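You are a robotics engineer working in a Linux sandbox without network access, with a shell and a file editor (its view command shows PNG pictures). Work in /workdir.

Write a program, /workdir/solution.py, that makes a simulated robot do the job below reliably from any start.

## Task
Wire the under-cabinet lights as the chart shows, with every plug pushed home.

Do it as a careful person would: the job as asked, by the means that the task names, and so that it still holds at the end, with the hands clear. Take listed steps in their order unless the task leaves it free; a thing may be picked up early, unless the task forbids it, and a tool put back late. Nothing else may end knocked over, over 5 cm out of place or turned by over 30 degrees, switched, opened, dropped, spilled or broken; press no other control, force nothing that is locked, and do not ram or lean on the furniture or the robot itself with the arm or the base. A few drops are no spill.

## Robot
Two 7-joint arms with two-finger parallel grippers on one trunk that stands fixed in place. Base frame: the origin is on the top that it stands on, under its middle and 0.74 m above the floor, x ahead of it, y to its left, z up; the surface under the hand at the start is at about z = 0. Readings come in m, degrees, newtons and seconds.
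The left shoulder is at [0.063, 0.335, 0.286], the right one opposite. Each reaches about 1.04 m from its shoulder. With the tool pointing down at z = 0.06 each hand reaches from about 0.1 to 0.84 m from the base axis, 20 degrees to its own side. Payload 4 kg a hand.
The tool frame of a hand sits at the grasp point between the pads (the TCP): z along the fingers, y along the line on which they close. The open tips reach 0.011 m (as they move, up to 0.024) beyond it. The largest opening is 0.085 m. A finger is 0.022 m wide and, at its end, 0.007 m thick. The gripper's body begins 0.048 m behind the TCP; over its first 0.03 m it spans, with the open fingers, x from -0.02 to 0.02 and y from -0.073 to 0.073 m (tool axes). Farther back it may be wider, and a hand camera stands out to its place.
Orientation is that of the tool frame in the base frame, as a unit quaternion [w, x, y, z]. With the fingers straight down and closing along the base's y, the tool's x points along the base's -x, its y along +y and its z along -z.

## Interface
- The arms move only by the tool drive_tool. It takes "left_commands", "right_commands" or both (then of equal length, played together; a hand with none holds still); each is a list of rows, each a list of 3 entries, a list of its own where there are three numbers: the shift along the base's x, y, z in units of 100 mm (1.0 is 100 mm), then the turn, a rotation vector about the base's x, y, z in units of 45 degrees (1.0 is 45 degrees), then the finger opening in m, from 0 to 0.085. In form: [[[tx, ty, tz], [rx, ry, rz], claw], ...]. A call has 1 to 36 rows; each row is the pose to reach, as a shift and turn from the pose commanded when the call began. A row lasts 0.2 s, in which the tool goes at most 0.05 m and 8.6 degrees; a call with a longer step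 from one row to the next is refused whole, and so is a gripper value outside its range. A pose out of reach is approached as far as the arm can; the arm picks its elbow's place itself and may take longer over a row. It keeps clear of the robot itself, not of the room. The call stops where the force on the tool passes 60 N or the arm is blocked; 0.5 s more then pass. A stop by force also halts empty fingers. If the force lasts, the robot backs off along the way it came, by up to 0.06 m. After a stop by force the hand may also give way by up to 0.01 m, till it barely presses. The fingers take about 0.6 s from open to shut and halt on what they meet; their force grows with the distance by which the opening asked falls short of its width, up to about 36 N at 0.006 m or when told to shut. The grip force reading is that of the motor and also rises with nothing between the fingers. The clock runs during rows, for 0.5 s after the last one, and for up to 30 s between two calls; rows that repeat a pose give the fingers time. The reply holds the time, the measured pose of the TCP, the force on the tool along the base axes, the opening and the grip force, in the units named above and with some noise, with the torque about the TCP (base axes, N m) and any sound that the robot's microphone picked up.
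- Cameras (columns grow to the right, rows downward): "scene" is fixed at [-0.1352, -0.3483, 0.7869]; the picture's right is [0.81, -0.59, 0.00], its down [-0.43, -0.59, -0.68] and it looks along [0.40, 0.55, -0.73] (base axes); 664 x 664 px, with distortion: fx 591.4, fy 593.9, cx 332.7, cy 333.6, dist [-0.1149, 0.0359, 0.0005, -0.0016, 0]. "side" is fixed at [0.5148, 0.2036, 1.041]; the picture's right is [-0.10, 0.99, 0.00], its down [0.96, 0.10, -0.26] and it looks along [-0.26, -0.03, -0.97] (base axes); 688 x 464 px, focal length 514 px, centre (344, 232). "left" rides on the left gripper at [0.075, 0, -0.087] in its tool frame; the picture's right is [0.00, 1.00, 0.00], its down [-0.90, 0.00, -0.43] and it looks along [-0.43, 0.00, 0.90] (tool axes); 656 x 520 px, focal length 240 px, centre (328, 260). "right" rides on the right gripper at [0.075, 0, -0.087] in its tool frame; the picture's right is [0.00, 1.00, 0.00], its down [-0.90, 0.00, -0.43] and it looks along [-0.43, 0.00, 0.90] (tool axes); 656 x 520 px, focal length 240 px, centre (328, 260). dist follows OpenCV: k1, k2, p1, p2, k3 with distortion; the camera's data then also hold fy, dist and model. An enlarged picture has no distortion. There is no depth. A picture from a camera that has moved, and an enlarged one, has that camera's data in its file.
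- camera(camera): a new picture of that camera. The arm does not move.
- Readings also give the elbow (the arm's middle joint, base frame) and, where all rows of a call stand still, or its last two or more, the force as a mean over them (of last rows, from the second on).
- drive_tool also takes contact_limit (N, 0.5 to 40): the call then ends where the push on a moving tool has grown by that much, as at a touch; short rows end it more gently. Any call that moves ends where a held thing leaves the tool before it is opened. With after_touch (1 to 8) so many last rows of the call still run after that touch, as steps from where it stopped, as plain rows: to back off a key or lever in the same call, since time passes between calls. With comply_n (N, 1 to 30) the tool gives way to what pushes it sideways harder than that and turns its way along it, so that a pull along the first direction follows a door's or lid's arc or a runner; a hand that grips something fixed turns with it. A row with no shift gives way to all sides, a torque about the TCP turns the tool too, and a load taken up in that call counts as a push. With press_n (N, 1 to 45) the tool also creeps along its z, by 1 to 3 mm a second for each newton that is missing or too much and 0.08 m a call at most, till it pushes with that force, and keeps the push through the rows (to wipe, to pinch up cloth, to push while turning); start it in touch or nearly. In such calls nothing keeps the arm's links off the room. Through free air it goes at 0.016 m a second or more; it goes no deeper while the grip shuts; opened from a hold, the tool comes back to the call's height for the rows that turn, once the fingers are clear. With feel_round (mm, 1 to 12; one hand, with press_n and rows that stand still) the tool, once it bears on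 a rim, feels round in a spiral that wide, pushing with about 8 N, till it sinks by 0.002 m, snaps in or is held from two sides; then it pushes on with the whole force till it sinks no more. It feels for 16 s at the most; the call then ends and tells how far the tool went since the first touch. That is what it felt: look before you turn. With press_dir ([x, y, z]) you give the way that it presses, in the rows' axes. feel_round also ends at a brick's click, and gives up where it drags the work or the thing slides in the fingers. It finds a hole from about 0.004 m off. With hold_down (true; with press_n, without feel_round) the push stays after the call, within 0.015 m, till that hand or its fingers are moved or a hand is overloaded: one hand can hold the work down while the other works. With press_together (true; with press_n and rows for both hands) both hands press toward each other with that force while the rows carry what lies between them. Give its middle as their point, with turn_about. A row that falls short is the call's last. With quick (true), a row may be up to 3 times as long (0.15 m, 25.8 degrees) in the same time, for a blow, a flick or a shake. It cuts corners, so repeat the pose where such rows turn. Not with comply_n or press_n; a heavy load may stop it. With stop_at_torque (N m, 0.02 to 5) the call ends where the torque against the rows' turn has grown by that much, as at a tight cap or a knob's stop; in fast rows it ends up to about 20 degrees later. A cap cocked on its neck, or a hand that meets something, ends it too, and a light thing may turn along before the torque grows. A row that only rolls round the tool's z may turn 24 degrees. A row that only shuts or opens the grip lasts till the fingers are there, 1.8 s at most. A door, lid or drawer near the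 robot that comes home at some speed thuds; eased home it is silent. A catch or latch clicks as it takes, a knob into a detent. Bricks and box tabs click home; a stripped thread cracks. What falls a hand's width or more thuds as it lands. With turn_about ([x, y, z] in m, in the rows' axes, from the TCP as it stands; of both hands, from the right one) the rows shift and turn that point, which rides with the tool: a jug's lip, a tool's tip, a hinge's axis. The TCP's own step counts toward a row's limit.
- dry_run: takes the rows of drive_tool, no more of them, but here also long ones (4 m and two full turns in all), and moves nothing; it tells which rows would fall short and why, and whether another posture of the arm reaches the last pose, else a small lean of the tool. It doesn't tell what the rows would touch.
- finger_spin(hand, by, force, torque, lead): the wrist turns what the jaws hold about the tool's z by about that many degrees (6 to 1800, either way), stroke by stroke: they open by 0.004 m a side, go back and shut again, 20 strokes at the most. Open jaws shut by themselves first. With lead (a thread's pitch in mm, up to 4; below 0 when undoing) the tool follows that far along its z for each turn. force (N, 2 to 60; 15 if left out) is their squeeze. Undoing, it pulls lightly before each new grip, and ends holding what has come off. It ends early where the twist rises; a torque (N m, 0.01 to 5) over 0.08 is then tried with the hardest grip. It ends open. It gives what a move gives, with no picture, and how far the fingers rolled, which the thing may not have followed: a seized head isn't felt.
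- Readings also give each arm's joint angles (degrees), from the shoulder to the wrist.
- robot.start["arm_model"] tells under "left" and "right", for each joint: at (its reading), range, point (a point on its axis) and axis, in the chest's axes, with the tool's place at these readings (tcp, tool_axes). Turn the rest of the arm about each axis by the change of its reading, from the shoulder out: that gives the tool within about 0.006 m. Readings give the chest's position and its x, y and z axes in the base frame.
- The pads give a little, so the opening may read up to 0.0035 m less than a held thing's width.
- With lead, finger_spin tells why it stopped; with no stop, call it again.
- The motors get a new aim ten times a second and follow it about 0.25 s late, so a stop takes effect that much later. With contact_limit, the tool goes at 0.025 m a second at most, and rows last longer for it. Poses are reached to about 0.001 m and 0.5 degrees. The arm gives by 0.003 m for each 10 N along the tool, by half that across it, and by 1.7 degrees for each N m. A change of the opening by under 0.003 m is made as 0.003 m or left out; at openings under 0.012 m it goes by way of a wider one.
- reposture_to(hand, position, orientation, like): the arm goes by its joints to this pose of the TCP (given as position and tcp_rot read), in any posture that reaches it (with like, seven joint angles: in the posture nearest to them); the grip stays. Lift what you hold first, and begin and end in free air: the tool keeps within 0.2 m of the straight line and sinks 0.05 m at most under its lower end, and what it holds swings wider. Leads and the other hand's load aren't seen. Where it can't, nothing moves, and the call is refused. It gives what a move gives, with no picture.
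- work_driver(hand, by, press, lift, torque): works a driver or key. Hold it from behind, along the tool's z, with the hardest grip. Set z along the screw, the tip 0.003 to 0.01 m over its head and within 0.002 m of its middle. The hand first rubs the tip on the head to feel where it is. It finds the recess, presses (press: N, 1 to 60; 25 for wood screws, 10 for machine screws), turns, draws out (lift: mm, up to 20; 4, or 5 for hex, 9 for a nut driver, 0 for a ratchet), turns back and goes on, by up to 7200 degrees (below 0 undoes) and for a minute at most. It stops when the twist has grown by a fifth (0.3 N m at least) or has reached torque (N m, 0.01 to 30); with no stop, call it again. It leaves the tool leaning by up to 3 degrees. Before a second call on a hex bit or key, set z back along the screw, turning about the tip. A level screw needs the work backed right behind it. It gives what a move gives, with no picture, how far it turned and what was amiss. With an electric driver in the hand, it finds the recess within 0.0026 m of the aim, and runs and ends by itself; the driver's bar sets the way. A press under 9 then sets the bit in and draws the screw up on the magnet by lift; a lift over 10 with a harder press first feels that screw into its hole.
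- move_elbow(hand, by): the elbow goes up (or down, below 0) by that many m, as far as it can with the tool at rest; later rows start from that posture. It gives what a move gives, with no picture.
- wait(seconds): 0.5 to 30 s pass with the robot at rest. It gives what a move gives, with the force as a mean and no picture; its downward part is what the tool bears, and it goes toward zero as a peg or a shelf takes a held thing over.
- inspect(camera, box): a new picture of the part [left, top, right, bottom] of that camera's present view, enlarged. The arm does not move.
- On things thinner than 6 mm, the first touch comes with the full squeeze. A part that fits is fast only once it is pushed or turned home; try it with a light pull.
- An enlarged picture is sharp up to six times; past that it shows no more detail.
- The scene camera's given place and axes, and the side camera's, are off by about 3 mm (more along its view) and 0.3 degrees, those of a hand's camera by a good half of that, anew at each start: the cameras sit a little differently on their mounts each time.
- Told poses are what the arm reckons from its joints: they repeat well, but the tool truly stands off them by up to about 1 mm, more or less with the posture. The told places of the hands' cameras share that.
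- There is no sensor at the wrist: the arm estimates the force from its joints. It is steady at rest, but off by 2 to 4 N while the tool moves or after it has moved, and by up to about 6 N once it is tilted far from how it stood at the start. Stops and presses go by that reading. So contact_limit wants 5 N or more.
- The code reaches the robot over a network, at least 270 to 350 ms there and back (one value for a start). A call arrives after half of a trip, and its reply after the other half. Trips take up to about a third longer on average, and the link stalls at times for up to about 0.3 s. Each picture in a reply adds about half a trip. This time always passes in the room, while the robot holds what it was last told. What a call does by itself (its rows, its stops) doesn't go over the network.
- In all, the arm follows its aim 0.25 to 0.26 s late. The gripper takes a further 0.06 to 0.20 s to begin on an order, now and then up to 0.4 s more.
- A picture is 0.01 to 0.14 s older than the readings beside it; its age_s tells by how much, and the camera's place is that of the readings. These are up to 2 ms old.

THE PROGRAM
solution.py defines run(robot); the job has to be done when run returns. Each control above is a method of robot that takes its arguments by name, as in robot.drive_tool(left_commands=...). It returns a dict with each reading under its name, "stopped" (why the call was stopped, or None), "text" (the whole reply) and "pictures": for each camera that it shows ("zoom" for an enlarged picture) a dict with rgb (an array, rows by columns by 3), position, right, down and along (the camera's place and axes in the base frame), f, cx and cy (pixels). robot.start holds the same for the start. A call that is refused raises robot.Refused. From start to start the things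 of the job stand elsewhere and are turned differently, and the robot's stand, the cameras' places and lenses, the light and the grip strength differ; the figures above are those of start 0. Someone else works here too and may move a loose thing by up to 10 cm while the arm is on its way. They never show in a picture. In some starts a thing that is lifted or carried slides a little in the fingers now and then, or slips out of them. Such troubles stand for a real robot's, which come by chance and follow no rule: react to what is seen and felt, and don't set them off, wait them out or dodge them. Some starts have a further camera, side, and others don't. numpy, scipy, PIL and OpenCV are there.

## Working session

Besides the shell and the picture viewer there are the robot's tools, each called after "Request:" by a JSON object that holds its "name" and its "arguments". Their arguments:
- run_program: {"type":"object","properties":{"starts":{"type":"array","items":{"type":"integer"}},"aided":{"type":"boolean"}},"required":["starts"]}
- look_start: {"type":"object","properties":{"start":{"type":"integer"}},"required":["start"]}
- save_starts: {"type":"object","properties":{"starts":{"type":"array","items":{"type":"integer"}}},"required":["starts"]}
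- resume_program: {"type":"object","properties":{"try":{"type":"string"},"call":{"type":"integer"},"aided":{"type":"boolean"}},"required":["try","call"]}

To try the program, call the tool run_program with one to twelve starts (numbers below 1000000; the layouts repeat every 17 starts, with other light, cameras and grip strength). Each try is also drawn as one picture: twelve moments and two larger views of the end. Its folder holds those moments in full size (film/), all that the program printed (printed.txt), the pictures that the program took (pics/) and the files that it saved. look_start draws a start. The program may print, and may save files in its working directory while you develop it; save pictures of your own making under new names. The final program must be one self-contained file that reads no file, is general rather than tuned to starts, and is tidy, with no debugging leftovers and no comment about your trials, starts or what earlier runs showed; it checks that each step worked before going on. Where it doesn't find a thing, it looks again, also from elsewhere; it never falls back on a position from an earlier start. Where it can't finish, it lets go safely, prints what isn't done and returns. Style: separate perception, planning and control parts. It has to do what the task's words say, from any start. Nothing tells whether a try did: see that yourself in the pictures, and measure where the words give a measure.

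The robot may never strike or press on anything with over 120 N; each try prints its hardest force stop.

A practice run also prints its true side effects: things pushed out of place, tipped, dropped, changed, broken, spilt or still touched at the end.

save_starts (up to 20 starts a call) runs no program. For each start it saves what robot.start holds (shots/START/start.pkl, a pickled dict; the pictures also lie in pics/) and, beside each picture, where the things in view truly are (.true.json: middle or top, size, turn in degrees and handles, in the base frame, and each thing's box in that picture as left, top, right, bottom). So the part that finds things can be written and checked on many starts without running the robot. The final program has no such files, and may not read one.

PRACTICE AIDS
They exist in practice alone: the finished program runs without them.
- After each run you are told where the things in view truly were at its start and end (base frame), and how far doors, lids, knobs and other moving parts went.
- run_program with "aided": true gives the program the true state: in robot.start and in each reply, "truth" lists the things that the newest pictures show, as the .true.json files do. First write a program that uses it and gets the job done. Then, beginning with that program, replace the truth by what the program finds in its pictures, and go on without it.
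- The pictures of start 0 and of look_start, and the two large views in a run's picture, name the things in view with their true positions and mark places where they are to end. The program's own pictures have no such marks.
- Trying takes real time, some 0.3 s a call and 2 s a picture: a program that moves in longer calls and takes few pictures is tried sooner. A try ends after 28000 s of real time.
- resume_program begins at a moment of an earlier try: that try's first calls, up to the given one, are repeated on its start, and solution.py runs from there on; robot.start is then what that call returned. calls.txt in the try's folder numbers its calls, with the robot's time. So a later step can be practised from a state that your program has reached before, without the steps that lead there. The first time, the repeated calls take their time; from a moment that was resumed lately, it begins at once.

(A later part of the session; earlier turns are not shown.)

```bash
cd /workdir && sed -n 1621,2173p solution.py
```

```text
    @property
    def heard_snap(self):
        return self._heard("snap")

    def _heard(self, sound):
        return any(line.startswith("heard") and sound in line for line in self.readings["text"].splitlines())

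    def _drive(self, base, poses, **options):
        rows = [[((pose.origin - base.origin) / 0.1).tolist(),
                 (Rotation.from_matrix(pose.axes @ base.axes.T).as_rotvec(degrees=True) / 45).tolist(),
                 self.opening] for pose in poses]
        self.readings = self.robot.drive_tool(**{f"{self.side}_commands": rows}, **options)
        self.unseated_a_plug |= self._heard("pop")
        return not self.readings["stopped"] and "out of reach" not in self.readings["text"]

    def follow(self, path, **options):
        """Drives through these poses, and tells whether it came to the last."""
        base = self.pose
        poses = [pose for start, end in zip([base, *path], path) for pose in interpolate(start, end, 0.045, 0.0, 8.3)]
        for first in range(0, len(poses), self.ROWS_A_CALL):
            part = poses[first:first + self.ROWS_A_CALL]
            if not self._drive(base, part, **options):
                return False
            base = part[-1]
        return True

    def move(self, goal, step=0.02, **options):
        """Goes straight to the goal and comes to rest there."""
        return self.follow(approach(self.pose, goal, step), **options)

    def stay(self, rows, **options):
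        return self._drive(self.pose, [self.pose] * rows, **options)

    def ease_off(self, way):
        """Takes back a push along that way."""
        for _ in range(3):
            if -np.dot(self.force, way) > 6:
                self.stay(6, press_n=3, press_dir=way.tolist())

    def set_opening(self, opening):
        self.opening = opening
        self.stay(3)

    def recover(self):
        """Brings the arm to an easy pose near by, and into a plain posture."""
        rest, was_contorted = rest_pose(self.arm, self.pose), self.contorted
        if not self.follow([*self.arm.route(self.pose, rest), rest]) or was_contorted or self.contorted:
            orientation = np.roll(Rotation.from_matrix(rest.axes).as_quat(), 1)
            with contextlib.suppress(self.robot.Refused):
                self.readings = self.robot.reposture_to(
                    hand=self.side, position=rest.origin.tolist(), orientation=orientation.tolist(),
                    like=self.arm.plain_joints(rest).tolist())

    def travel(self, goal, then=(), opening=None):
        """Goes through free air to the goal, with the wrist wound so that the poses in `then` can follow."""
        self.opening = self.opening if opening is None else opening
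        for last_try in (False, False, True):
            cost, route = plan_route(self.arm, self.pose, self.twist, goal, then)
            if np.isfinite(cost) and self.follow([*route, goal]) and (last_try or not self.contorted):
                return
            self.recover()
        raise Setback(f"the {self.side} hand found no way to {goal.origin.round(2)}")

    def park(self):
        self.travel(park_pose(self.arm, self.pose, self.twist), opening=FULLY_OPEN)

    def grip_at(self, pose):
        """Comes down round a plug with the fingers a little open, shuts them, and tells whether it has it."""
        self.opening = PLUG_OPENING
        arrived = self.move(backed(pose, 0.02), 0.01) and self.move(pose, contact_limit=9)
        if arrived and pose.local(self.pose.origin)[2] > -0.003:
            self.set_opening(0.0)
        return self.holds_plug

    def carry(self, path, **options):
        """Takes the held plug through these poses."""
        if not (self.holds_plug and self.follow(path, **options) and self.holds_plug):
            raise Setback("the plug did not arrive")

    def let_go(self):
        if self.opening < PLUG_OPENING:
            self.set_opening(PLUG_OPENING)
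        if self.pose.origin[2] < TRANSIT_HEIGHT - 0.005:
            self.move(backed(self.pose, 0.045), 0.015)

    def picture(self, box=None):
        """A view as the robot tells it, enlarged to the box if there is one."""
        if box is None:
            return View.of(self.robot.camera(camera=self.side)["pictures"][self.side])
        return View.of(self.robot.inspect(camera=self.side, box=[int(round(edge)) for edge in box])["pictures"]["zoom"])

    def picture_of(self, points, margin):
        """A view as the robot tells it, enlarged to these points and a margin round them."""
        wide = replace(self.wide_view, camera=self.pose @ self.mount)
        pixels = wide.project(np.array(points))
        border = margin * wide.focal / wide.camera.local(np.array(points))[:, 2].min()
        low, high = pixels.min(axis=0) - border, pixels.max(axis=0) + border
        half = wide.size / 2 * np.clip(np.max((high - low) / wide.size), 1 / 5, 1)
        centre = np.clip((low + high) / 2, half, wide.size - half)
        return self.picture([*(centre - half), *(centre + half)])

    def look_at(self, points, margin):
        return self.calibration.corrected(self.picture_of(points, margin))

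    def look_down(self):
        """Views that together show all that lies on the near side of the fingers."""
        (width, height), centre = self.wide_view.size, self.wide_view.centre
        rows = centre[1] + FINGERS_IN_VIEW * self.wide_view.focal[1]
        columns = rows * width / height
        return [self.calibration.corrected(self.picture([left, 0, left + columns, rows]))
                for left in (0, width - columns)]

    def sight_sockets(self, told_view, names, search):
        """Adds the sockets in the view to the calibration, and gives their pixels."""
        view = self.calibration.corrected(told_view)
        pixels = {name: find_socket(view, self.board, name, search) for name in names}
        pixels = {name: pixel for name, pixel in pixels.items() if pixel is not None}
        for name, pixel in pixels.items():
            self.calibration.add(told_view, name, pixel)
        self.calibration.solve()
        return pixels

    def calibrate(self, board):
        """Sights sockets from several sides, and tells whether they are where the board should have them."""
        self.calibration = Calibration(board)
        for name, poses in calibration_poses(self.arm, board)[:2]:
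            names = [name, *neighbours(name)]
            self.travel(poses[0], poses[1:], FULLY_OPEN)
            for pose in poses:
                self.move(pose, 0.04)
                places = self.board.point([socket_place(name) for name in names])
                self.sight_sockets(self.picture_of(places, 0.016), names, 0.012)
            if self.calibration.solve() >= 4:
                return True
        return False


# =============================================================================
# Control: plugging in and pulling
# =============================================================================

def look_closely(hand, point, reach):
    return TableMap([hand.look_at([point], reach)], hand.board, (), hand.board.local(point), (0.06, 0.06))


def take(hand, step, seated):
    """Grips the plug of a transfer or relay after a close look at it, and gives its pose in the tool's axes."""
    plug, path = step.plug, step.path(hand.arm, hand.board)
    hand.travel(path[0], path[1:], FULLY_OPEN)
    table = look_closely(hand, plug.middle, 0.045)
    found = next((other for other in find_loose_plugs(table, plug.colour, seated) if other.lies_like(plug)), None)
    if found is None:
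        raise Setback("the plug is no longer there")
    plug.pose = found.pose
    clearance = finger_room(table, plug)
    if clearance is None:
        plug.mishaps += 1
        raise Setback("the plug is covered")
    if not hand.grip_at(step.grasp(clearance)):
        raise Setback("the fingers did not get the plug")
    return hold_of(hand.pose, plug.pose)


def aim(hand, transfer, hold):
    """Looks at the held plug and its socket together, and gives the seat and the hold as they are."""
    expected = hand.pose @ hold
    told = hand.picture_of([transfer.seat(hand.board).origin, expected.point([-PLUG_TAIL, 0, 0])], 0.012)
    pixel = hand.sight_sockets(told, [transfer.socket], 0.005).get(transfer.socket)
    view, seat = hand.calibration.corrected(told), transfer.seat(hand.board)
    if pixel is not None:
        seat = Frame(nearest_on_ray(view, pixel, seat.origin), seat.axes)
    hold = hand.pose.inverse() @ (fit_held_plug(view, transfer.plug.colour, hand.pose, expected) or expected)
    if fingers_lead(hold) > -0.0005:
        raise Setback("the plug has slid too deep into the fingers")
    return seat, hold


def enter(hand, seat, hold):
    """Pushes lightly, feeling round if need be, and tells whether the pin is in the socket."""
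    def gap():
        return -seat.local((hand.pose @ hold).origin)[0]

    way = seat.axes[:, 0]
    hand.follow([hand.pose.shifted(way * (gap() + 0.001))], contact_limit=7)
    if not hand.heard_snap and hand.holds_plug:
        hand.stay(10, press_n=LIGHT_PUSH, press_dir=way.tolist())
    if gap() > PIN_LENGTH - 0.002 and not hand.heard_snap and hand.holds_plug:
        hand.stay(3, press_n=LIGHT_PUSH, press_dir=way.tolist(), feel_round=4)
    return hand.heard_snap or gap() < PIN_LENGTH - 0.002


def push_home(hand, seat, hold):
    """Pushes harder and harder till the plug snaps, and tells whether it did.

    A push drives the tool aside and makes it lean, and both bind the pin. So the pushes take turns
    at giving way sideways and at rocking the plug back through square. The snap comes a little
    short of flush, so one harder push follows it.
    """
    way, last_force = seat.axes[:, 0], LIGHT_PUSH
    for force, rocking in itertools.product(FIRM_PUSHES, (False, True)):
        plug = hand.pose @ hold
        if hand.heard_snap or not hand.holds_plug or seat.local(plug.origin)[0] > 0.004:
            break
        if rocking:
            lean = np.clip(Rotation.from_matrix(plug.axes.T @ seat.axes).as_rotvec(), -0.06, 0.06)
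            hand.follow([plug.nudged([0, 0, 0, *(share * lean)]) @ hold.inverse() for share in ROCKING],
                        press_n=force, press_dir=way.tolist())
        else:
            hand.stay(10, press_n=force, press_dir=way.tolist(), comply_n=3)
        last_force = force
    snapped = hand.heard_snap
    if snapped and hand.holds_plug:
        hand.stay(8, press_n=min(last_force + EXTRA_PUSH, max(FIRM_PUSHES)), press_dir=way.tolist(), comply_n=3)
    return snapped


def draw_back(hand, transfer, hold):
    """Draws the held plug straight off its socket, and back to where it is offered."""
    way = transfer.seat(hand.board).axes[:, 0]
    hand.ease_off(way)
    hand.carry([hand.pose.shifted(-0.03 * way)], contact_limit=PLUG_PULL)
    hand.carry(approach(hand.pose, transfer.offer(hand.board, hold)))


def leave_seated(hand, seat):
    hand.ease_off(seat.axes[:, 0])
    hand.let_go()


def plug_in(hand, transfer, hold):
    """Carries the held plug to its socket and pushes it home. One that won't go is put back where it lay."""
    grasp = hand.pose
    try:
        offer = transfer.offer(hand.board, hold)
        hand.carry([*carry_path(hand.arm, grasp, offer), offer], contact_limit=CORD_PULL)
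        for _ in range(3):
            seat, hold = aim(hand, transfer, hold)
            for gap in (PIN_LENGTH + 0.004, PIN_LENGTH + 0.003):
                hand.carry(approach(hand.pose, before_seat(seat, hold, gap)))
            entered = enter(hand, seat, hold)
            if entered and push_home(hand, seat, hold):
                leave_seated(hand, seat)
                return True
            draw_back(hand, transfer, hold)
            if entered:
                raise Setback("the plug did not snap home")
        raise Setback("the pin did not find the socket")
    except Setback:
        if hand.holds_plug:
            hand.follow(carry_path(hand.arm, hand.pose, grasp.shifted(0.003 * UP)), contact_limit=CORD_PULL)
        raise


def take_anew(hand, transfer, gap):
    """Grips a plug that stands out of its socket by about that gap, and gives its pose in the tool's axes."""
    hold = hold_of(transfer.grasp(), transfer.plug.pose)
    grip = before_seat(transfer.seat(hand.board), hold, gap)
    hand.travel(backed(grip, HOVER), [grip], PLUG_OPENING)
    if not hand.grip_at(grip):
        raise Setback("the plug is not in its socket")
    return hold


def unplug(hand, transfer, hold=None):
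    """Draws a plug out of its socket, gripping it first unless it is held, and lays it down before the board."""
    draw_back(hand, transfer, hold or take_anew(hand, transfer, 0.0))
    aside = hand.pose.shifted(-0.025 * hand.board.axes[:, 0])
    hand.follow([aside, aside.shifted((BODY_HALF + 0.004 - SOCKET_HEIGHT) * UP)], contact_limit=CORD_PULL)
    hand.let_go()


def push_again(hand, transfer, gap):
    """Pushes on a plug that stands out of its socket by about that gap, and tells whether it snaps home now.

    If it doesn't, something is caught behind it. It is then drawn out and laid down, to be freed.
    """
    seat, hold = transfer.seat(hand.board), take_anew(hand, transfer, gap)
    snapped = push_home(hand, seat, hold)
    if snapped:
        leave_seated(hand, seat)
    else:
        unplug(hand, transfer, hold)
    return snapped


def lay_over(hand, relay, seated):
    """Takes a plug and lays it down at the relay's goal, or where its cord holds it back."""
    take(hand, relay, seated)
    release = relay.release(hand.pose)
    if not hand.follow(carry_path(hand.arm, hand.pose, release), contact_limit=CORD_PULL):
        hand.follow([hand.pose.at_height(release.origin[2])], contact_limit=CORD_PULL)
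    hand.let_go()


def pull(hand, tug):
    """Pinches a cord after a close look at it, drags it, and lays it down."""
    path = tug.path()
    hand.travel(path[0], path[1:], FULLY_OPEN)
    table = look_closely(hand, tug.point, 0.04)
    point = find_cord(table, tug.colour, tug.point, tug.heading)
    if point is None:
        raise Setback("the cord is no longer there")
    if cords_between_pads(table, point, tug.heading) > 1.5:
        raise Setback("the fingers would catch another cord as well")
    tug = replace(tug, point=point)
    hand.opening = tug.opening
    if hand.move(backed(tug.pinch(), 0.015), 0.012) and hand.move(tug.pinch(0.005), 0.01):
        hand.follow([hand.pose.shifted(-0.009 * UP)], contact_limit=6)
        hand.move(hand.pose.shifted(0.0005 * UP))
        hand.set_opening(0.0)
    if not hand.holds_cord:
        raise Setback("the fingers did not get the cord")
    lifted = hand.pose.shifted(0.016 * UP)
    there = lifted.shifted(tug.shift)
    hand.follow([lifted, there, there.shifted(-0.011 * UP)], contact_limit=CORD_PULL)
    hand.let_go()


# =============================================================================
# Control: the job
# =============================================================================

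class Job:
    ROUNDS, SEATINGS_A_LINK, STEPS_A_PLUG = 4, 4, 14
    HOME_GAP = 0.0012
    LOOKS_ROUND = ((0.0, 0.0, 0.0), (-0.1, 0.0, 0.12), (-0.05, -0.15, 0.12), (-0.05, 0.1, 0.12))
    LOOKS_ASIDE = (0.0, -0.16, 0.16, -0.36, 0.36)

    def __init__(self, robot):
        self.robot = robot
        chest = Frame(np.array(robot.start["chest position"]), np.array(robot.start["chest axes"]).T)
        self.arms = {side: ArmModel(robot.start["arm_model"][side], chest) for side in ("left", "right")}
        self.hands = {side: Hand(robot, side, arm) for side, arm in self.arms.items()}
        self.pillars = [(chest.origin[:2], 0.11)] + [(arm.foot, 0.07) for arm in self.arms.values()]
        self.board, self.working = None, None
        self.links, self.loose = [], []
        self.seated, self.transfers, self.standing_out = {}, {}, {}

    def do(self):
        if self.locate_board() and self.study_chart():
            self.attempt(self.survey, 0.0)
            self.links = plan_order(self.links, self.loose, self.board)
            for _ in range(self.ROUNDS):
                for socket, gap in self.standing_out.items():
                    self.attempt(self.mend, socket, gap)
                for link in self.links:
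                    self.wire(link)
                self.check_plugs()
                if all(map(self.is_wired, self.links)) and not self.standing_out:
                    return

    def plugs_of(self, link):
        """The plugs in the link's sockets, in the order in which they went in."""
        return [plug for socket, plug in self.seated.items() if socket in link.ends]

    def is_wired(self, link):
        plugs = self.plugs_of(link)
        return len(plugs) == 2 and plugs[0].mate is plugs[1]

    def attempt(self, action, *arguments):
        """The result of an action, or None, with the hands free again, where it met a setback."""
        try:
            return action(*arguments)
        except (Setback, self.robot.Refused):
            for hand in self.hands.values():
                hand.let_go()
            return None

    def use(self, side):
        """Gives that hand, with the other one parked out of its way."""
        if side != self.working:
            for hand in self.hands.values():
                if hand.side != side:
                    hand.park()
            self.working = side
        return self.hands[side]

    def look_from(self, place, pitch, leeway):
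        """Brings a hand's camera to about that place (board axes), and gives the hand."""
        side, pose = plan_look(self.arms, self.working, self.board, place, pitch, leeway)
        hand = self.use(side)
        hand.travel(pose, opening=FULLY_OPEN)
        return hand

    def locate_board(self):
        """Finds the board and calibrates both hands on it, with new pictures from elsewhere if need be."""
        views = [View.of(picture) for picture in self.robot.start["pictures"].values()]
        for shift in self.LOOKS_ROUND:
            if any(shift):
                for hand in self.hands.values():
                    hand.follow(hand.arm.route(hand.pose, hand.first_pose.shifted(shift)))
                views = [hand.picture() for hand in self.hands.values()]
                views.append(View.of(self.robot.camera(camera="scene")["pictures"]["scene"]))
            board = find_board(views)
            if board is not None and self.attempt(self.settle_on, board):
                return True
        return False

    def settle_on(self, board):
        self.board, self.working = board, None
        for arm in self.arms.values():
            arm.board = board
        for arm, other in itertools.permutations(self.arms.values()):
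            arm.other_hand = park_place(other)
        return all(self.use(side).calibrate(board) for side in self.hands)

    def study_chart(self):
        for y, height in ((0.0, 0.28), (0.08, 0.24), (-0.08, 0.24), (0.2, 0.32), (-0.2, 0.32)):
            self.links = self.attempt(self.look_at_chart, y, height) or []
            if self.links:
                return True
        return False

    def look_at_chart(self, y, height):
        hand = self.look_from([0.03, y, height], 44, 0.05)
        corners = chart_face(hand.board).point(box_corners((-y - 0.33, -y + 0.33), (-0.16, 0.0), (0.0,)))
        return read_chart(hand.look_at(corners, 0.0), hand.board)

    def wire(self, link):
        for _ in range(self.SEATINGS_A_LINK):
            if len(self.plugs_of(link)) < 2 and not self.seat_a_plug(link):
                return
            if len(self.plugs_of(link)) == 2 and self.check_lead(link):
                return

    def check_lead(self, link):
        """Tells whether one cord joins the link's plugs, tracing it anew in doubt. If not, the later plug comes out."""
        first, second = self.plugs_of(link)
        for aside in self.LOOKS_ASIDE[:3]:
            if first.certainty < SURE:
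                self.attempt(self.survey, link.place + aside)
        if self.is_wired(link):
            second.mate, first.doubts, second.doubts = first, {}, {}
            return True
        self.attempt(self.take_out, second.socket)
        self.check_plugs()
        return False

    def take_out(self, socket):
        unplug(self.use(self.transfers[socket].side), self.transfers[socket])

    def seat_a_plug(self, link):
        """Gets one more of the link's plugs into its socket, and tells whether it did."""
        empty, idle, pinched = set(link.ends) - set(self.seated), 0, []
        looks = itertools.cycle(link.place + aside for aside in self.LOOKS_ASIDE)
        look = next(looks)
        for tries in range(self.STEPS_A_PLUG):
            table, step = self.attempt(self.survey, look), None
            if table is not None:
                options = next_plugs(link, self.links, self.loose, self.seated, table.board, bold=idle >= 2)
                step = plan_step(Situation(self.arms, self.working, table, list(self.seated), tries, pinched), options)
            if step is None:
                idle, look = idle + 1, next(looks)
            else:
                idle = 0
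                self.attempt(self.carry_out, step, pinched)
            if any(hand.unseated_a_plug for hand in self.hands.values()):
                self.check_plugs()
            if empty & set(self.seated):
                return True
        return False

    def carry_out(self, step, pinched):
        if isinstance(step, Tug):
            pinched.append(step.point)
            pull(self.use(step.side), step)
            return
        step.plug.mishaps += 1
        if isinstance(step, Relay):
            lay_over(self.use(step.side), step, self.seated.values())
        else:
            self.connect(step)

    def survey(self, y):
        """Looks down on the table at that place along the board, and finds the leads there."""
        hand = self.look_from([-0.135, y, 0.30], 0, 0.12)
        table = TableMap(hand.look_down(), hand.board, self.pillars)
        seated, before, self.loose = list(self.seated.values()), self.loose, []
        for colour in COLOURS:
            expected = sum(link.colour == colour and end not in self.seated for link in self.links for end in link.ends)
            if expected:
                self.loose += find_leads(table, colour, before, seated, expected)
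        return table

    def connect(self, transfer):
        hand, plug, socket = self.use(transfer.side), transfer.plug, transfer.socket
        hold = take(hand, transfer, self.seated.values())
        snapped = self.attempt(plug_in, hand, transfer, hold)
        if not snapped and self.is_empty(socket):
            raise Setback("the socket is still empty")
        plug.socket, plug.pose = socket, transfer.seat(hand.board)
        self.seated[socket], self.transfers[socket] = plug, transfer
        self.loose.remove(plug)
        if not snapped:
            self.mend(socket, PIN_LENGTH / 2)

    def mend(self, socket, gap):
        """Sees to a plug that stands out of its socket."""
        transfer = self.transfers[socket]
        hand = self.use(transfer.side)
        if not self.attempt(push_again, hand, transfer, gap):
            self.strike_off_if_empty(socket)
        hand.unseated_a_plug = False

    def strike_off_if_empty(self, socket):
        if self.attempt(self.is_empty, socket):
            self.seated.pop(socket).socket = None

    def is_empty(self, socket):
        hand = self.look_from([-0.03, SOCKETS[socket], 0.11], 30, 0.04)
        view = hand.look_at([hand.board.point(socket_place(socket))], 0.012)
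        return find_socket(view, hand.board, socket, 0.004) is not None

    def measure_gaps(self, sockets):
        """How far the plugs stand out of these neighbouring sockets, as seen from above."""
        hand = self.look_from([0.02, np.mean([SOCKETS[socket] for socket in sockets]), 0.11], 0, 0.04)
        seats = {socket: self.transfers[socket].seat(hand.board) for socket in sockets}
        view = hand.look_at([seat.point([-BODY_LENGTH, 0.0, 0.0]) for seat in seats.values()], 0.022)
        return {socket: seated_gap(view, self.seated[socket].colour, seat) for socket, seat in seats.items()}

    def check_plugs(self):
        """Looks whether every plug is still home, and notes those that stand out or have come off."""
        self.standing_out = {}
        for hand in self.hands.values():
            hand.unseated_a_plug = False
        for group in socket_groups(self.seated):
            for socket, gap in (self.attempt(self.measure_gaps, group) or dict.fromkeys(group)).items():
                if gap is None or gap > self.HOME_GAP:
                    self.strike_off_if_empty(socket)
                    if gap is not None and socket in self.seated:
                        self.standing_out[socket] = gap

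    def finish(self):
        """Takes the hands clear, and prints what isn't done."""
        for hand in self.hands.values():
            hand.let_go()
        if self.working is not None:
            self.attempt(self.hands[self.working].park)
        if not self.links:
            print("Not done: nothing is wired, since the board was not found or the chart could not be read.")
        for link in self.links:
            if not self.is_wired(link):
                print(f"Not done: the {link}.")
        for socket in self.standing_out:
            print(f"Not done: the plug in {socket} is not pushed home.")


def run(robot):
    job = Job(robot)
    try:
        job.do()
    finally:
        job.finish()
```

Request:
{"name": "run_program", "arguments": {"starts": [9180,9181,9182,9183,9184,9185,9186,9187,9188], "aided": false}}

```text
start 9180: the program ran to its end; ended at 852 s after 364 calls; force stops 0; side effects: none; picture: runs/033_start9180/film.png
truly, at the start (base frame, m): black link lead middle [0.279, 0.479, 0.002]; black plug middle [0.391, 0.485, 0.006], turned -101.0 degrees; black plug middle [0.38, 0.43, 0.006], turned -101.0 degrees; black link lead middle [0.215, 0.2, 0.003]; black plug middle [0.32, 0.237, 0.006], turned -85.0 degrees; black plug middle [0.325, 0.182, 0.006], turned -84.0 degrees; white link lead middle [0.251, 0.107, 0.003]; white plug middle [0.362, 0.113, 0.006], turned -102.0 degrees; white plug middle [0.351, 0.059, 0.006], turned -102.0 degrees; white link lead middle [0.187, -0.021, 0.003]; white plug middle [0.303, -0.011, 0.006], turned -95.0 degrees; white plug middle [0.286, -0.07, 0.006], turned -104.0 degrees; white link lead middle [0.191, -0.141, 0.002]; white plug middle [0.303, -0.155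, 0.006], turned -110.0 degrees; white plug middle [0.281, -0.207, 0.006], turned -113.0 degrees; wiring chart middle [0.676, 0.106, 0.133], turned -92.0 degrees
truly, at the end (base frame, m): black link lead middle [0.316, 0.379, 0.013]; black plug middle [0.424, 0.42, 0.031], turned -90.0 degrees; black plug middle [0.424, 0.339, 0.031], turned -90.0 degrees; black link lead middle [0.371, 0.235, 0.02]; black plug middle [0.424, 0.117, 0.031], turned -91.0 degrees; black plug middle [0.424, 0.301, 0.031], turned -90.0 degrees; white link lead middle [0.318, 0.095, 0.011]; white plug middle [0.424, 0.205, 0.031], turned -89.0 degrees; white plug middle [0.424, 0.003, 0.031], turned -91.0 degrees; white link lead middle [0.317, -0.015, 0.013]; white plug middle [0.424, 0.079, 0.031], turned -90.0 degrees; white plug middle [0.424, -0.1, 0.031], turned -90.0 degrees; white link lead middle [0.324, -0.089, 0.014]; white plug middle [0.424, 0.041, 0.031], turned -90.0 degrees; white plug middle [0.423, -0.215, 0.031], turned -91.0 degrees

start 9181: the program ran to its end; ended at 599 s after 273 calls; force stops 0; side effects: none; picture: runs/033_start9181/film.png
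truly, at the start (base frame, m): black link lead middle [0.268, 0.231, 0.002]; black plug middle [0.379, 0.243, 0.006], turned -99.0 degrees; black plug middle [0.37, 0.187, 0.006], turned -99.0 degrees; black link lead middle [0.21, 0.085, 0.002]; black plug middle [0.318, 0.112, 0.006], turned -90.0 degrees; black plug middle [0.318, 0.056, 0.006], turned -91.0 degrees; white link lead middle [0.262, -0.046, 0.002]; white plug middle [0.373, -0.053, 0.006], turned -108.0 degrees; white plug middle [0.355, -0.106, 0.006], turned -108.0 degrees; white link lead middle [0.179, -0.161, 0.002]; white plug middle [0.287, -0.132, 0.006], turned -89.0 degrees; white plug middle [0.287, -0.188, 0.006], turned -89.0 degrees; white link lead middle [0.206, -0.334, 0.002]; white plug middle [0.312, -0.368, 0.006], turned -122.0 degrees; white plug middle [0.283, -0.415, 0.006], turned -122.0 degrees; wiring chart middle [0.672, 0.017, 0.133], turned -89.0 degrees
truly, at the end (base frame, m): black link lead middle [0.316, 0.233, 0.013]; black plug middle [0.424, 0.27, 0.031], turned -89.0 degrees; black plug middle [0.424, 0.189, 0.031], turned -90.0 degrees; black link lead middle [0.317, 0.06, 0.013]; black plug middle [0.424, 0.151, 0.031], turned -89.0 degrees; black plug middle [0.423, -0.033, 0.031], turned -91.0 degrees; white link lead middle [0.318, -0.052, 0.011]; white plug middle [0.424, 0.055, 0.031], turned -90.0 degrees; white plug middle [0.424, -0.147, 0.031], turned -90.0 degrees; white link lead middle [0.314, -0.157, 0.013]; white plug middle [0.423, -0.071, 0.031], turned -90.0 degrees; white plug middle [0.423, -0.25, 0.031], turned -91.0 degrees; white link lead middle [0.324, -0.24, 0.013]; white plug middle [0.424, -0.109, 0.031], turned -90.0 degrees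; white plug middle [0.423, -0.365, 0.031], turned -90.0 degrees

start 9182: the program ran to its end; ended at 518 s after 240 calls; force stops 0; side effects: none; picture: runs/033_start9182/film.png
truly, at the start (base frame, m): black link lead middle [0.218, 0.321, 0.002]; black plug middle [0.328, 0.343, 0.006], turned -93.0 degrees; black plug middle [0.324, 0.287, 0.006], turned -93.0 degrees; black link lead middle [0.183, 0.02, 0.002]; black plug middle [0.272, 0.087, 0.006], turned -67.0 degrees; black plug middle [0.293, 0.036, 0.006], turned -67.0 degrees; white link lead middle [0.218, -0.156, 0.006]; white plug middle [0.321, -0.094, 0.006], turned -75.0 degrees; white plug middle [0.336, -0.148, 0.006], turned -75.0 degrees; white link lead middle [0.163, -0.151, 0.002]; white plug middle [0.273, -0.171, 0.006], turned -115.0 degrees; white plug middle [0.249, -0.222, 0.006], turned -115.0 degrees; white link lead middle [0.233, -0.333, 0.002]; white plug middle [0.338, -0.296, 0.006], turned -85.0 degrees; white plug middle [0.343, -0.352, 0.006], turned -85.0 degrees; wiring chart middle [0.625, 0.0, 0.133], turned -92.0 degrees
truly, at the end (base frame, m): black link lead middle [0.266, 0.225, 0.014]; black plug middle [0.374, 0.27, 0.031], turned -90.0 degrees; black plug middle [0.374, 0.189, 0.031], turned -90.0 degrees; black link lead middle [0.267, 0.061, 0.013]; black plug middle [0.374, 0.151, 0.031], turned -90.0 degrees; black plug middle [0.374, -0.033, 0.031], turned -90.0 degrees; white link lead middle [0.264, -0.052, 0.015]; white plug middle [0.374, 0.055, 0.031], turned -89.0 degrees; white plug middle [0.374, -0.147, 0.031], turned -90.0 degrees; white link lead middle [0.267, -0.162, 0.013]; white plug middle [0.374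, -0.071, 0.031], turned -89.0 degrees; white plug middle [0.373, -0.25, 0.031], turned -91.0 degrees; white link lead middle [0.274, -0.232, 0.017]; white plug middle [0.374, -0.109, 0.031], turned -90.0 degrees; white plug middle [0.374, -0.365, 0.031], turned -90.0 degrees

start 9183: the program ran to its end; ended at 478 s after 225 calls; force stops 0; side effects: none; picture: runs/033_start9183/film.png
truly, at the start (base frame, m): black link lead middle [0.263, 0.399, 0.002]; black plug middle [0.369, 0.364, 0.006], turned -123.0 degrees; black plug middle [0.338, 0.317, 0.006], turned -123.0 degrees; black link lead middle [0.224, 0.153, 0.002]; black plug middle [0.334, 0.142, 0.006], turned -110.0 degrees; black plug middle [0.315, 0.089, 0.006], turned -110.0 degrees; white link lead middle [0.252, -0.024, 0.002]; white plug middle [0.344, 0.038, 0.006], turned -71.0 degrees; white plug middle [0.363, -0.014, 0.006], turned -71.0 degrees; white link lead middle [0.25, -0.221, 0.002]; white plug middle [0.358, -0.165, 0.006], turned -74.0 degrees; white plug middle [0.373, -0.219, 0.006], turned -74.0 degrees; white link lead middle [0.199, -0.36, 0.002]; white plug middle [0.275, -0.277, 0.006], turned -57.0 degrees; white plug middle [0.305, -0.324, 0.006], turned -57.0 degrees; wiring chart middle [0.662, 0.022, 0.133], turned -90.0 degrees
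truly, at the end (base frame, m): black link lead middle [0.316, 0.276, 0.013]; black plug middle [0.424, 0.32, 0.031], turned -90.0 degrees; black plug middle [0.424, 0.239, 0.031], turned -90.0 degrees; black link lead middle [0.318, 0.11, 0.013]; black plug middle [0.424, 0.201, 0.031], turned -90.0 degrees; black plug middle [0.424, 0.017, 0.031], turned -90.0 degrees; white link lead middle [0.318, 0.0, 0.012]; white plug middle [0.424, 0.105, 0.031], turned -90.0 degrees; white plug middle [0.424, -0.097, 0.031], turned -90.0 degrees; white link lead middle [0.309, -0.106, 0.013]; white plug middle [0.424, -0.021, 0.031], turned -90.0 degrees; white plug middle [0.424, -0.2, 0.031], turned -90.0 degrees; white link lead middle [0.324, -0.189, 0.015]; white plug middle [0.424, -0.059, 0.031], turned -90.0 degrees; white plug middle [0.423, -0.315, 0.031], turned -91.0 degrees

start 9184: the program ran to its end; ended at 507 s after 233 calls; force stops 0; side effects: none; picture: runs/033_start9184/film.png
truly, at the start (base frame, m): black link lead middle [0.19, 0.287, 0.002]; black plug middle [0.301, 0.281, 0.006], turned -108.0 degrees; black plug middle [0.284, 0.228, 0.006], turned -108.0 degrees; black link lead middle [0.198, 0.124, 0.004]; black plug middle [0.306, 0.148, 0.006], turned -90.0 degrees; black plug middle [0.307, 0.095, 0.006], turned -94.0 degrees; white link lead middle [0.209, 0.026, 0.002]; white plug middle [0.32, 0.021, 0.006], turned -106.0 degrees; white plug middle [0.305, -0.033, 0.006], turned -106.0 degrees; white link lead middle [0.182, -0.258, 0.003]; white plug middle [0.256, -0.173, 0.006], turned -59.0 degrees; white plug middle [0.286, -0.222, 0.006], turned -56.0 degrees; white link lead middle [0.21,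 -0.349, 0.003]; white plug middle [0.312, -0.393, 0.006], turned -127.0 degrees; white plug middle [0.278, -0.437, 0.006], turned -127.0 degrees; wiring chart middle [0.618, 0.047, 0.133], turned -90.0 degrees
truly, at the end (base frame, m): black link lead middle [0.265, 0.23, 0.014]; black plug middle [0.374, 0.27, 0.031], turned -90.0 degrees; black plug middle [0.374, 0.189, 0.031], turned -90.0 degrees; black link lead middle [0.267, 0.056, 0.014]; black plug middle [0.374, 0.151, 0.031], turned -90.0 degrees; black plug middle [0.373, -0.033, 0.031], turned -90.0 degrees; white link lead middle [0.269, -0.048, 0.011]; white plug middle [0.374, 0.055, 0.031], turned -89.0 degrees; white plug middle [0.374, -0.147, 0.031], turned -91.0 degrees; white link lead middle [0.275, -0.129, 0.012]; white plug middle [0.374, -0.071, 0.031], turned -90.0 degrees; white plug middle [0.374, -0.25, 0.031], turned -91.0 degrees; white link lead middle [0.288, -0.233, 0.017]; white plug middle [0.374, -0.109, 0.031], turned -90.0 degrees; white plug middle [0.374, -0.365, 0.031], turned -90.0 degrees

start 9185: the program ran to its end; ended at 593 s after 263 calls; force stops 0; side effects: none; picture: runs/033_start9185/film.png
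truly, at the start (base frame, m): black link lead middle [0.248, 0.377, 0.002]; black plug middle [0.357, 0.351, 0.006], turned -118.0 degrees; black plug middle [0.331, 0.301, 0.006], turned -118.0 degrees; black link lead middle [0.278, 0.143, 0.002]; black plug middle [0.383, 0.105, 0.006], turned -124.0 degrees; black plug middle [0.352, 0.059, 0.006], turned -124.0 degrees; white link lead middle [0.222, -0.056, 0.002]; white plug middle [0.333, -0.042, 0.006], turned -97.0 degrees; white plug middle [0.326, -0.097, 0.006], turned -97.0 degrees; white link lead middle [0.247, -0.118, 0.004]; white plug middle [0.365, -0.15, 0.006], turned -120.0 degrees; white plug middle [0.337, -0.199, 0.006], turned -120.0 degrees; white link lead middle [0.207, -0.311, 0.002]; white plug middle [0.318, -0.298, 0.006], turned -98.0 degrees; white plug middle [0.31, -0.354, 0.006], turned -98.0 degrees; wiring chart middle [0.668, 0.046, 0.133], turned -88.0 degrees
truly, at the end (base frame, m): black link lead middle [0.316, 0.232, 0.013]; black plug middle [0.424, 0.27, 0.031], turned -90.0 degrees; black plug middle [0.424, 0.189, 0.031], turned -90.0 degrees; black link lead middle [0.316, 0.059, 0.013]; black plug middle [0.423, 0.151, 0.031], turned -89.0 degrees; black plug middle [0.423, -0.033, 0.031], turned -91.0 degrees; white link lead middle [0.318, -0.038, 0.012]; white plug middle [0.424, 0.055, 0.031], turned -89.0 degrees; white plug middle [0.423, -0.147, 0.031], turned -90.0 degrees; white link lead middle [0.309, -0.169, 0.013]; white plug middle [0.423, -0.071, 0.031], turned -89.0 degrees; white plug middle [0.423, -0.25, 0.031], turned -90.0 degrees; white link lead middle [0.324, -0.239, 0.014]; white plug middle [0.424, -0.109, 0.031], turned -90.0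 degrees; white plug middle [0.423, -0.365, 0.031], turned -90.0 degrees

start 9186: the program ran to its end; ended at 640 s after 288 calls; force stops 0; side effects: none; picture: runs/033_start9186/film.png
truly, at the start (base frame, m): black link lead middle [0.214, 0.219, 0.002]; black plug middle [0.324, 0.238, 0.006], turned -95.0 degrees; black plug middle [0.319, 0.182, 0.006], turned -95.0 degrees; black link lead middle [0.272, 0.109, 0.002]; black plug middle [0.386, 0.141, 0.006], turned -108.0 degrees; black plug middle [0.368, 0.087, 0.006], turned -108.0 degrees; white link lead middle [0.263, -0.214, 0.003]; white plug middle [0.332, -0.125, 0.006], turned -56.0 degrees; white plug middle [0.365, -0.171, 0.006], turned -53.0 degrees; white link lead middle [0.274, -0.226, 0.002]; white plug middle [0.388, -0.256, 0.006], turned -120.0 degrees; white plug middle [0.345, -0.302, 0.006], turned -115.0 degrees; white link lead middle [0.257, -0.446, 0.002]; white plug middle [0.357, -0.396, 0.006], turned -78.0 degrees; white plug middle [0.368, -0.451, 0.006], turned -78.0 degrees; wiring chart middle [0.666, -0.1, 0.133], turned -92.0 degrees
truly, at the end (base frame, m): black link lead middle [0.316, 0.175, 0.013]; black plug middle [0.424, 0.22, 0.031], turned -90.0 degrees; black plug middle [0.424, 0.139, 0.031], turned -90.0 degrees; black link lead middle [0.321, -0.011, 0.012]; black plug middle [0.424, 0.101, 0.031], turned -90.0 degrees; black plug middle [0.424, -0.083, 0.031], turned -91.0 degrees; white link lead middle [0.322, -0.086, 0.012]; white plug middle [0.424, 0.005, 0.031], turned -90.0 degrees; white plug middle [0.424, -0.197, 0.031], turned -91.0 degrees; white link lead middle [0.317, -0.209, 0.012]; white plug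 middle [0.424, -0.121, 0.031], turned -90.0 degrees; white plug middle [0.424, -0.3, 0.031], turned -91.0 degrees; white link lead middle [0.324, -0.284, 0.012]; white plug middle [0.424, -0.159, 0.031], turned -90.0 degrees; white plug middle [0.424, -0.415, 0.031], turned -90.0 degrees; tailpiece washer middle [0.25, 0.955, 0.006], turned -90.0 degrees

start 9187: the program ran to its end; ended at 551 s after 255 calls; force stops 0; side effects: none; picture: runs/033_start9187/film.png
truly, at the start (base frame, m): black link lead middle [0.205, 0.377, 0.002]; black plug middle [0.308, 0.42, 0.006], turned -82.0 degrees; black plug middle [0.316, 0.365, 0.006], turned -82.0 degrees; black link lead middle [0.2, 0.224, 0.002]; black plug middle [0.3, 0.273, 0.006], turned -79.0 degrees; black plug middle [0.312, 0.218, 0.006], turned -79.0 degrees; white link lead middle [0.18, 0.046, 0.002]; white plug middle [0.284, 0.086, 0.006], turned -83.0 degrees; white plug middle [0.291, 0.031, 0.006], turned -83.0 degrees; white link lead middle [0.195, -0.134, 0.002]; white plug middle [0.28, -0.062, 0.006], turned -64.0 degrees; white plug middle [0.304, -0.113, 0.006], turned -64.0 degrees; white link lead middle [0.218, -0.321, 0.002]; white plug middle [0.299, -0.244, 0.006], turned -61.0 degrees; white plug middle [0.326, -0.293, 0.006], turned -61.0 degrees; wiring chart middle [0.619, 0.059, 0.133], turned -92.0 degrees
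truly, at the end (base frame, m): black link lead middle [0.265, 0.33, 0.013]; black plug middle [0.374, 0.37, 0.031], turned -91.0 degrees; black plug middle [0.373, 0.289, 0.031], turned -89.0 degrees; black link lead middle [0.267, 0.155, 0.013]; black plug middle [0.374, 0.251, 0.031], turned -90.0 degrees; black plug middle [0.374, 0.067, 0.031], turned -90.0 degrees; white link lead middle [0.269, 0.056, 0.011]; white plug middle [0.374, 0.155, 0.031], turned -89.0 degrees; white plug middle [0.374, -0.047, 0.031], turned -90.0 degrees; white link lead middle [0.267, -0.066, 0.012]; white plug middle [0.374, 0.029, 0.031], turned -90.0 degrees; white plug middle [0.374, -0.15, 0.031], turned -90.0 degrees; white link lead middle [0.274, -0.134, 0.013]; white plug middle [0.374, -0.009, 0.031], turned -90.0 degrees; white plug middle [0.374, -0.265, 0.031], turned -91.0 degrees

start 9188: the program ran to its end; ended at 522 s after 234 calls; force stops 0; side effects: none; picture: runs/033_start9188/film.png
truly, at the start (base frame, m): black link lead middle [0.258, 0.132, 0.006]; black plug middle [0.346, 0.19, 0.006], turned -58.0 degrees; black plug middle [0.375, 0.143, 0.006], turned -58.0 degrees; black link lead middle [0.218, 0.096, 0.002]; black plug middle [0.329, 0.097, 0.006], turned -104.0 degrees; black plug middle [0.316, 0.043, 0.006], turned -104.0 degrees; white link lead middle [0.231, -0.222, 0.003]; white plug middle [0.311, -0.144, 0.006], turned -60.0 degrees; white plug middle [0.339, -0.193, 0.006], turned -61.0 degrees; white link lead middle [0.269, -0.311, 0.003]; white plug middle [0.375, -0.279, 0.006], turned -85.0 degrees; white plug middle [0.38, -0.335, 0.006], turned -86.0 degrees; white link lead middle [0.195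, -0.449, 0.002]; white plug middle [0.3, -0.414, 0.006], turned -86.0 degrees; white plug middle [0.304, -0.47, 0.006], turned -86.0 degrees; wiring chart middle [0.676, -0.019, 0.133], turned -91.0 degrees
truly, at the end (base frame, m): black link lead middle [0.317, 0.198, 0.017]; black plug middle [0.424, 0.22, 0.031], turned -90.0 degrees; black plug middle [0.424, 0.139, 0.031], turned -90.0 degrees; black link lead middle [0.317, 0.011, 0.012]; black plug middle [0.424, 0.101, 0.031], turned -90.0 degrees; black plug middle [0.423, -0.083, 0.031], turned -91.0 degrees; white link lead middle [0.327, -0.067, 0.012]; white plug middle [0.424, 0.005, 0.031], turned -90.0 degrees; white plug middle [0.423, -0.197, 0.031], turned -91.0 degrees; white link lead middle [0.321, -0.2, 0.012]; white plug middle [0.424, -0.121, 0.031], turned -90.0 degrees; white plug middle [0.423, -0.3, 0.031], turned -91.0 degrees; white link lead middle [0.325, -0.29, 0.012]; white plug middle [0.424, -0.159, 0.031], turned -90.0 degrees; white plug middle [0.424, -0.415, 0.031], turned -90.0 degrees
```

```bash
cd /workdir && for d in runs/033_*; do echo "== $d"; cat $d/printed.txt | cut -c1-300 | head -8; done; head -5 runs/033_start9180/calls.txt; ls runs/033_start9180/film | head -20
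```

```text
== runs/033_start9180
== runs/033_start9181
== runs/033_start9182
== runs/033_start9183
== runs/033_start9184
== runs/033_start9185
== runs/033_start9186
== runs/033_start9187
== runs/033_start9188
1 5.4 s drive_tool
2 10.5 s drive_tool
3 15.6 s drive_tool
4 18.4 s drive_tool
5 19.6 s drive_tool
00_0s.png
01_22s.png
02_63s.png
03_97s.png
04_126s.png
05_190s.png
06_243s.png
07_354s.png
08_453s.png
09_567s.png
10_792s.png
11_852s.png
```

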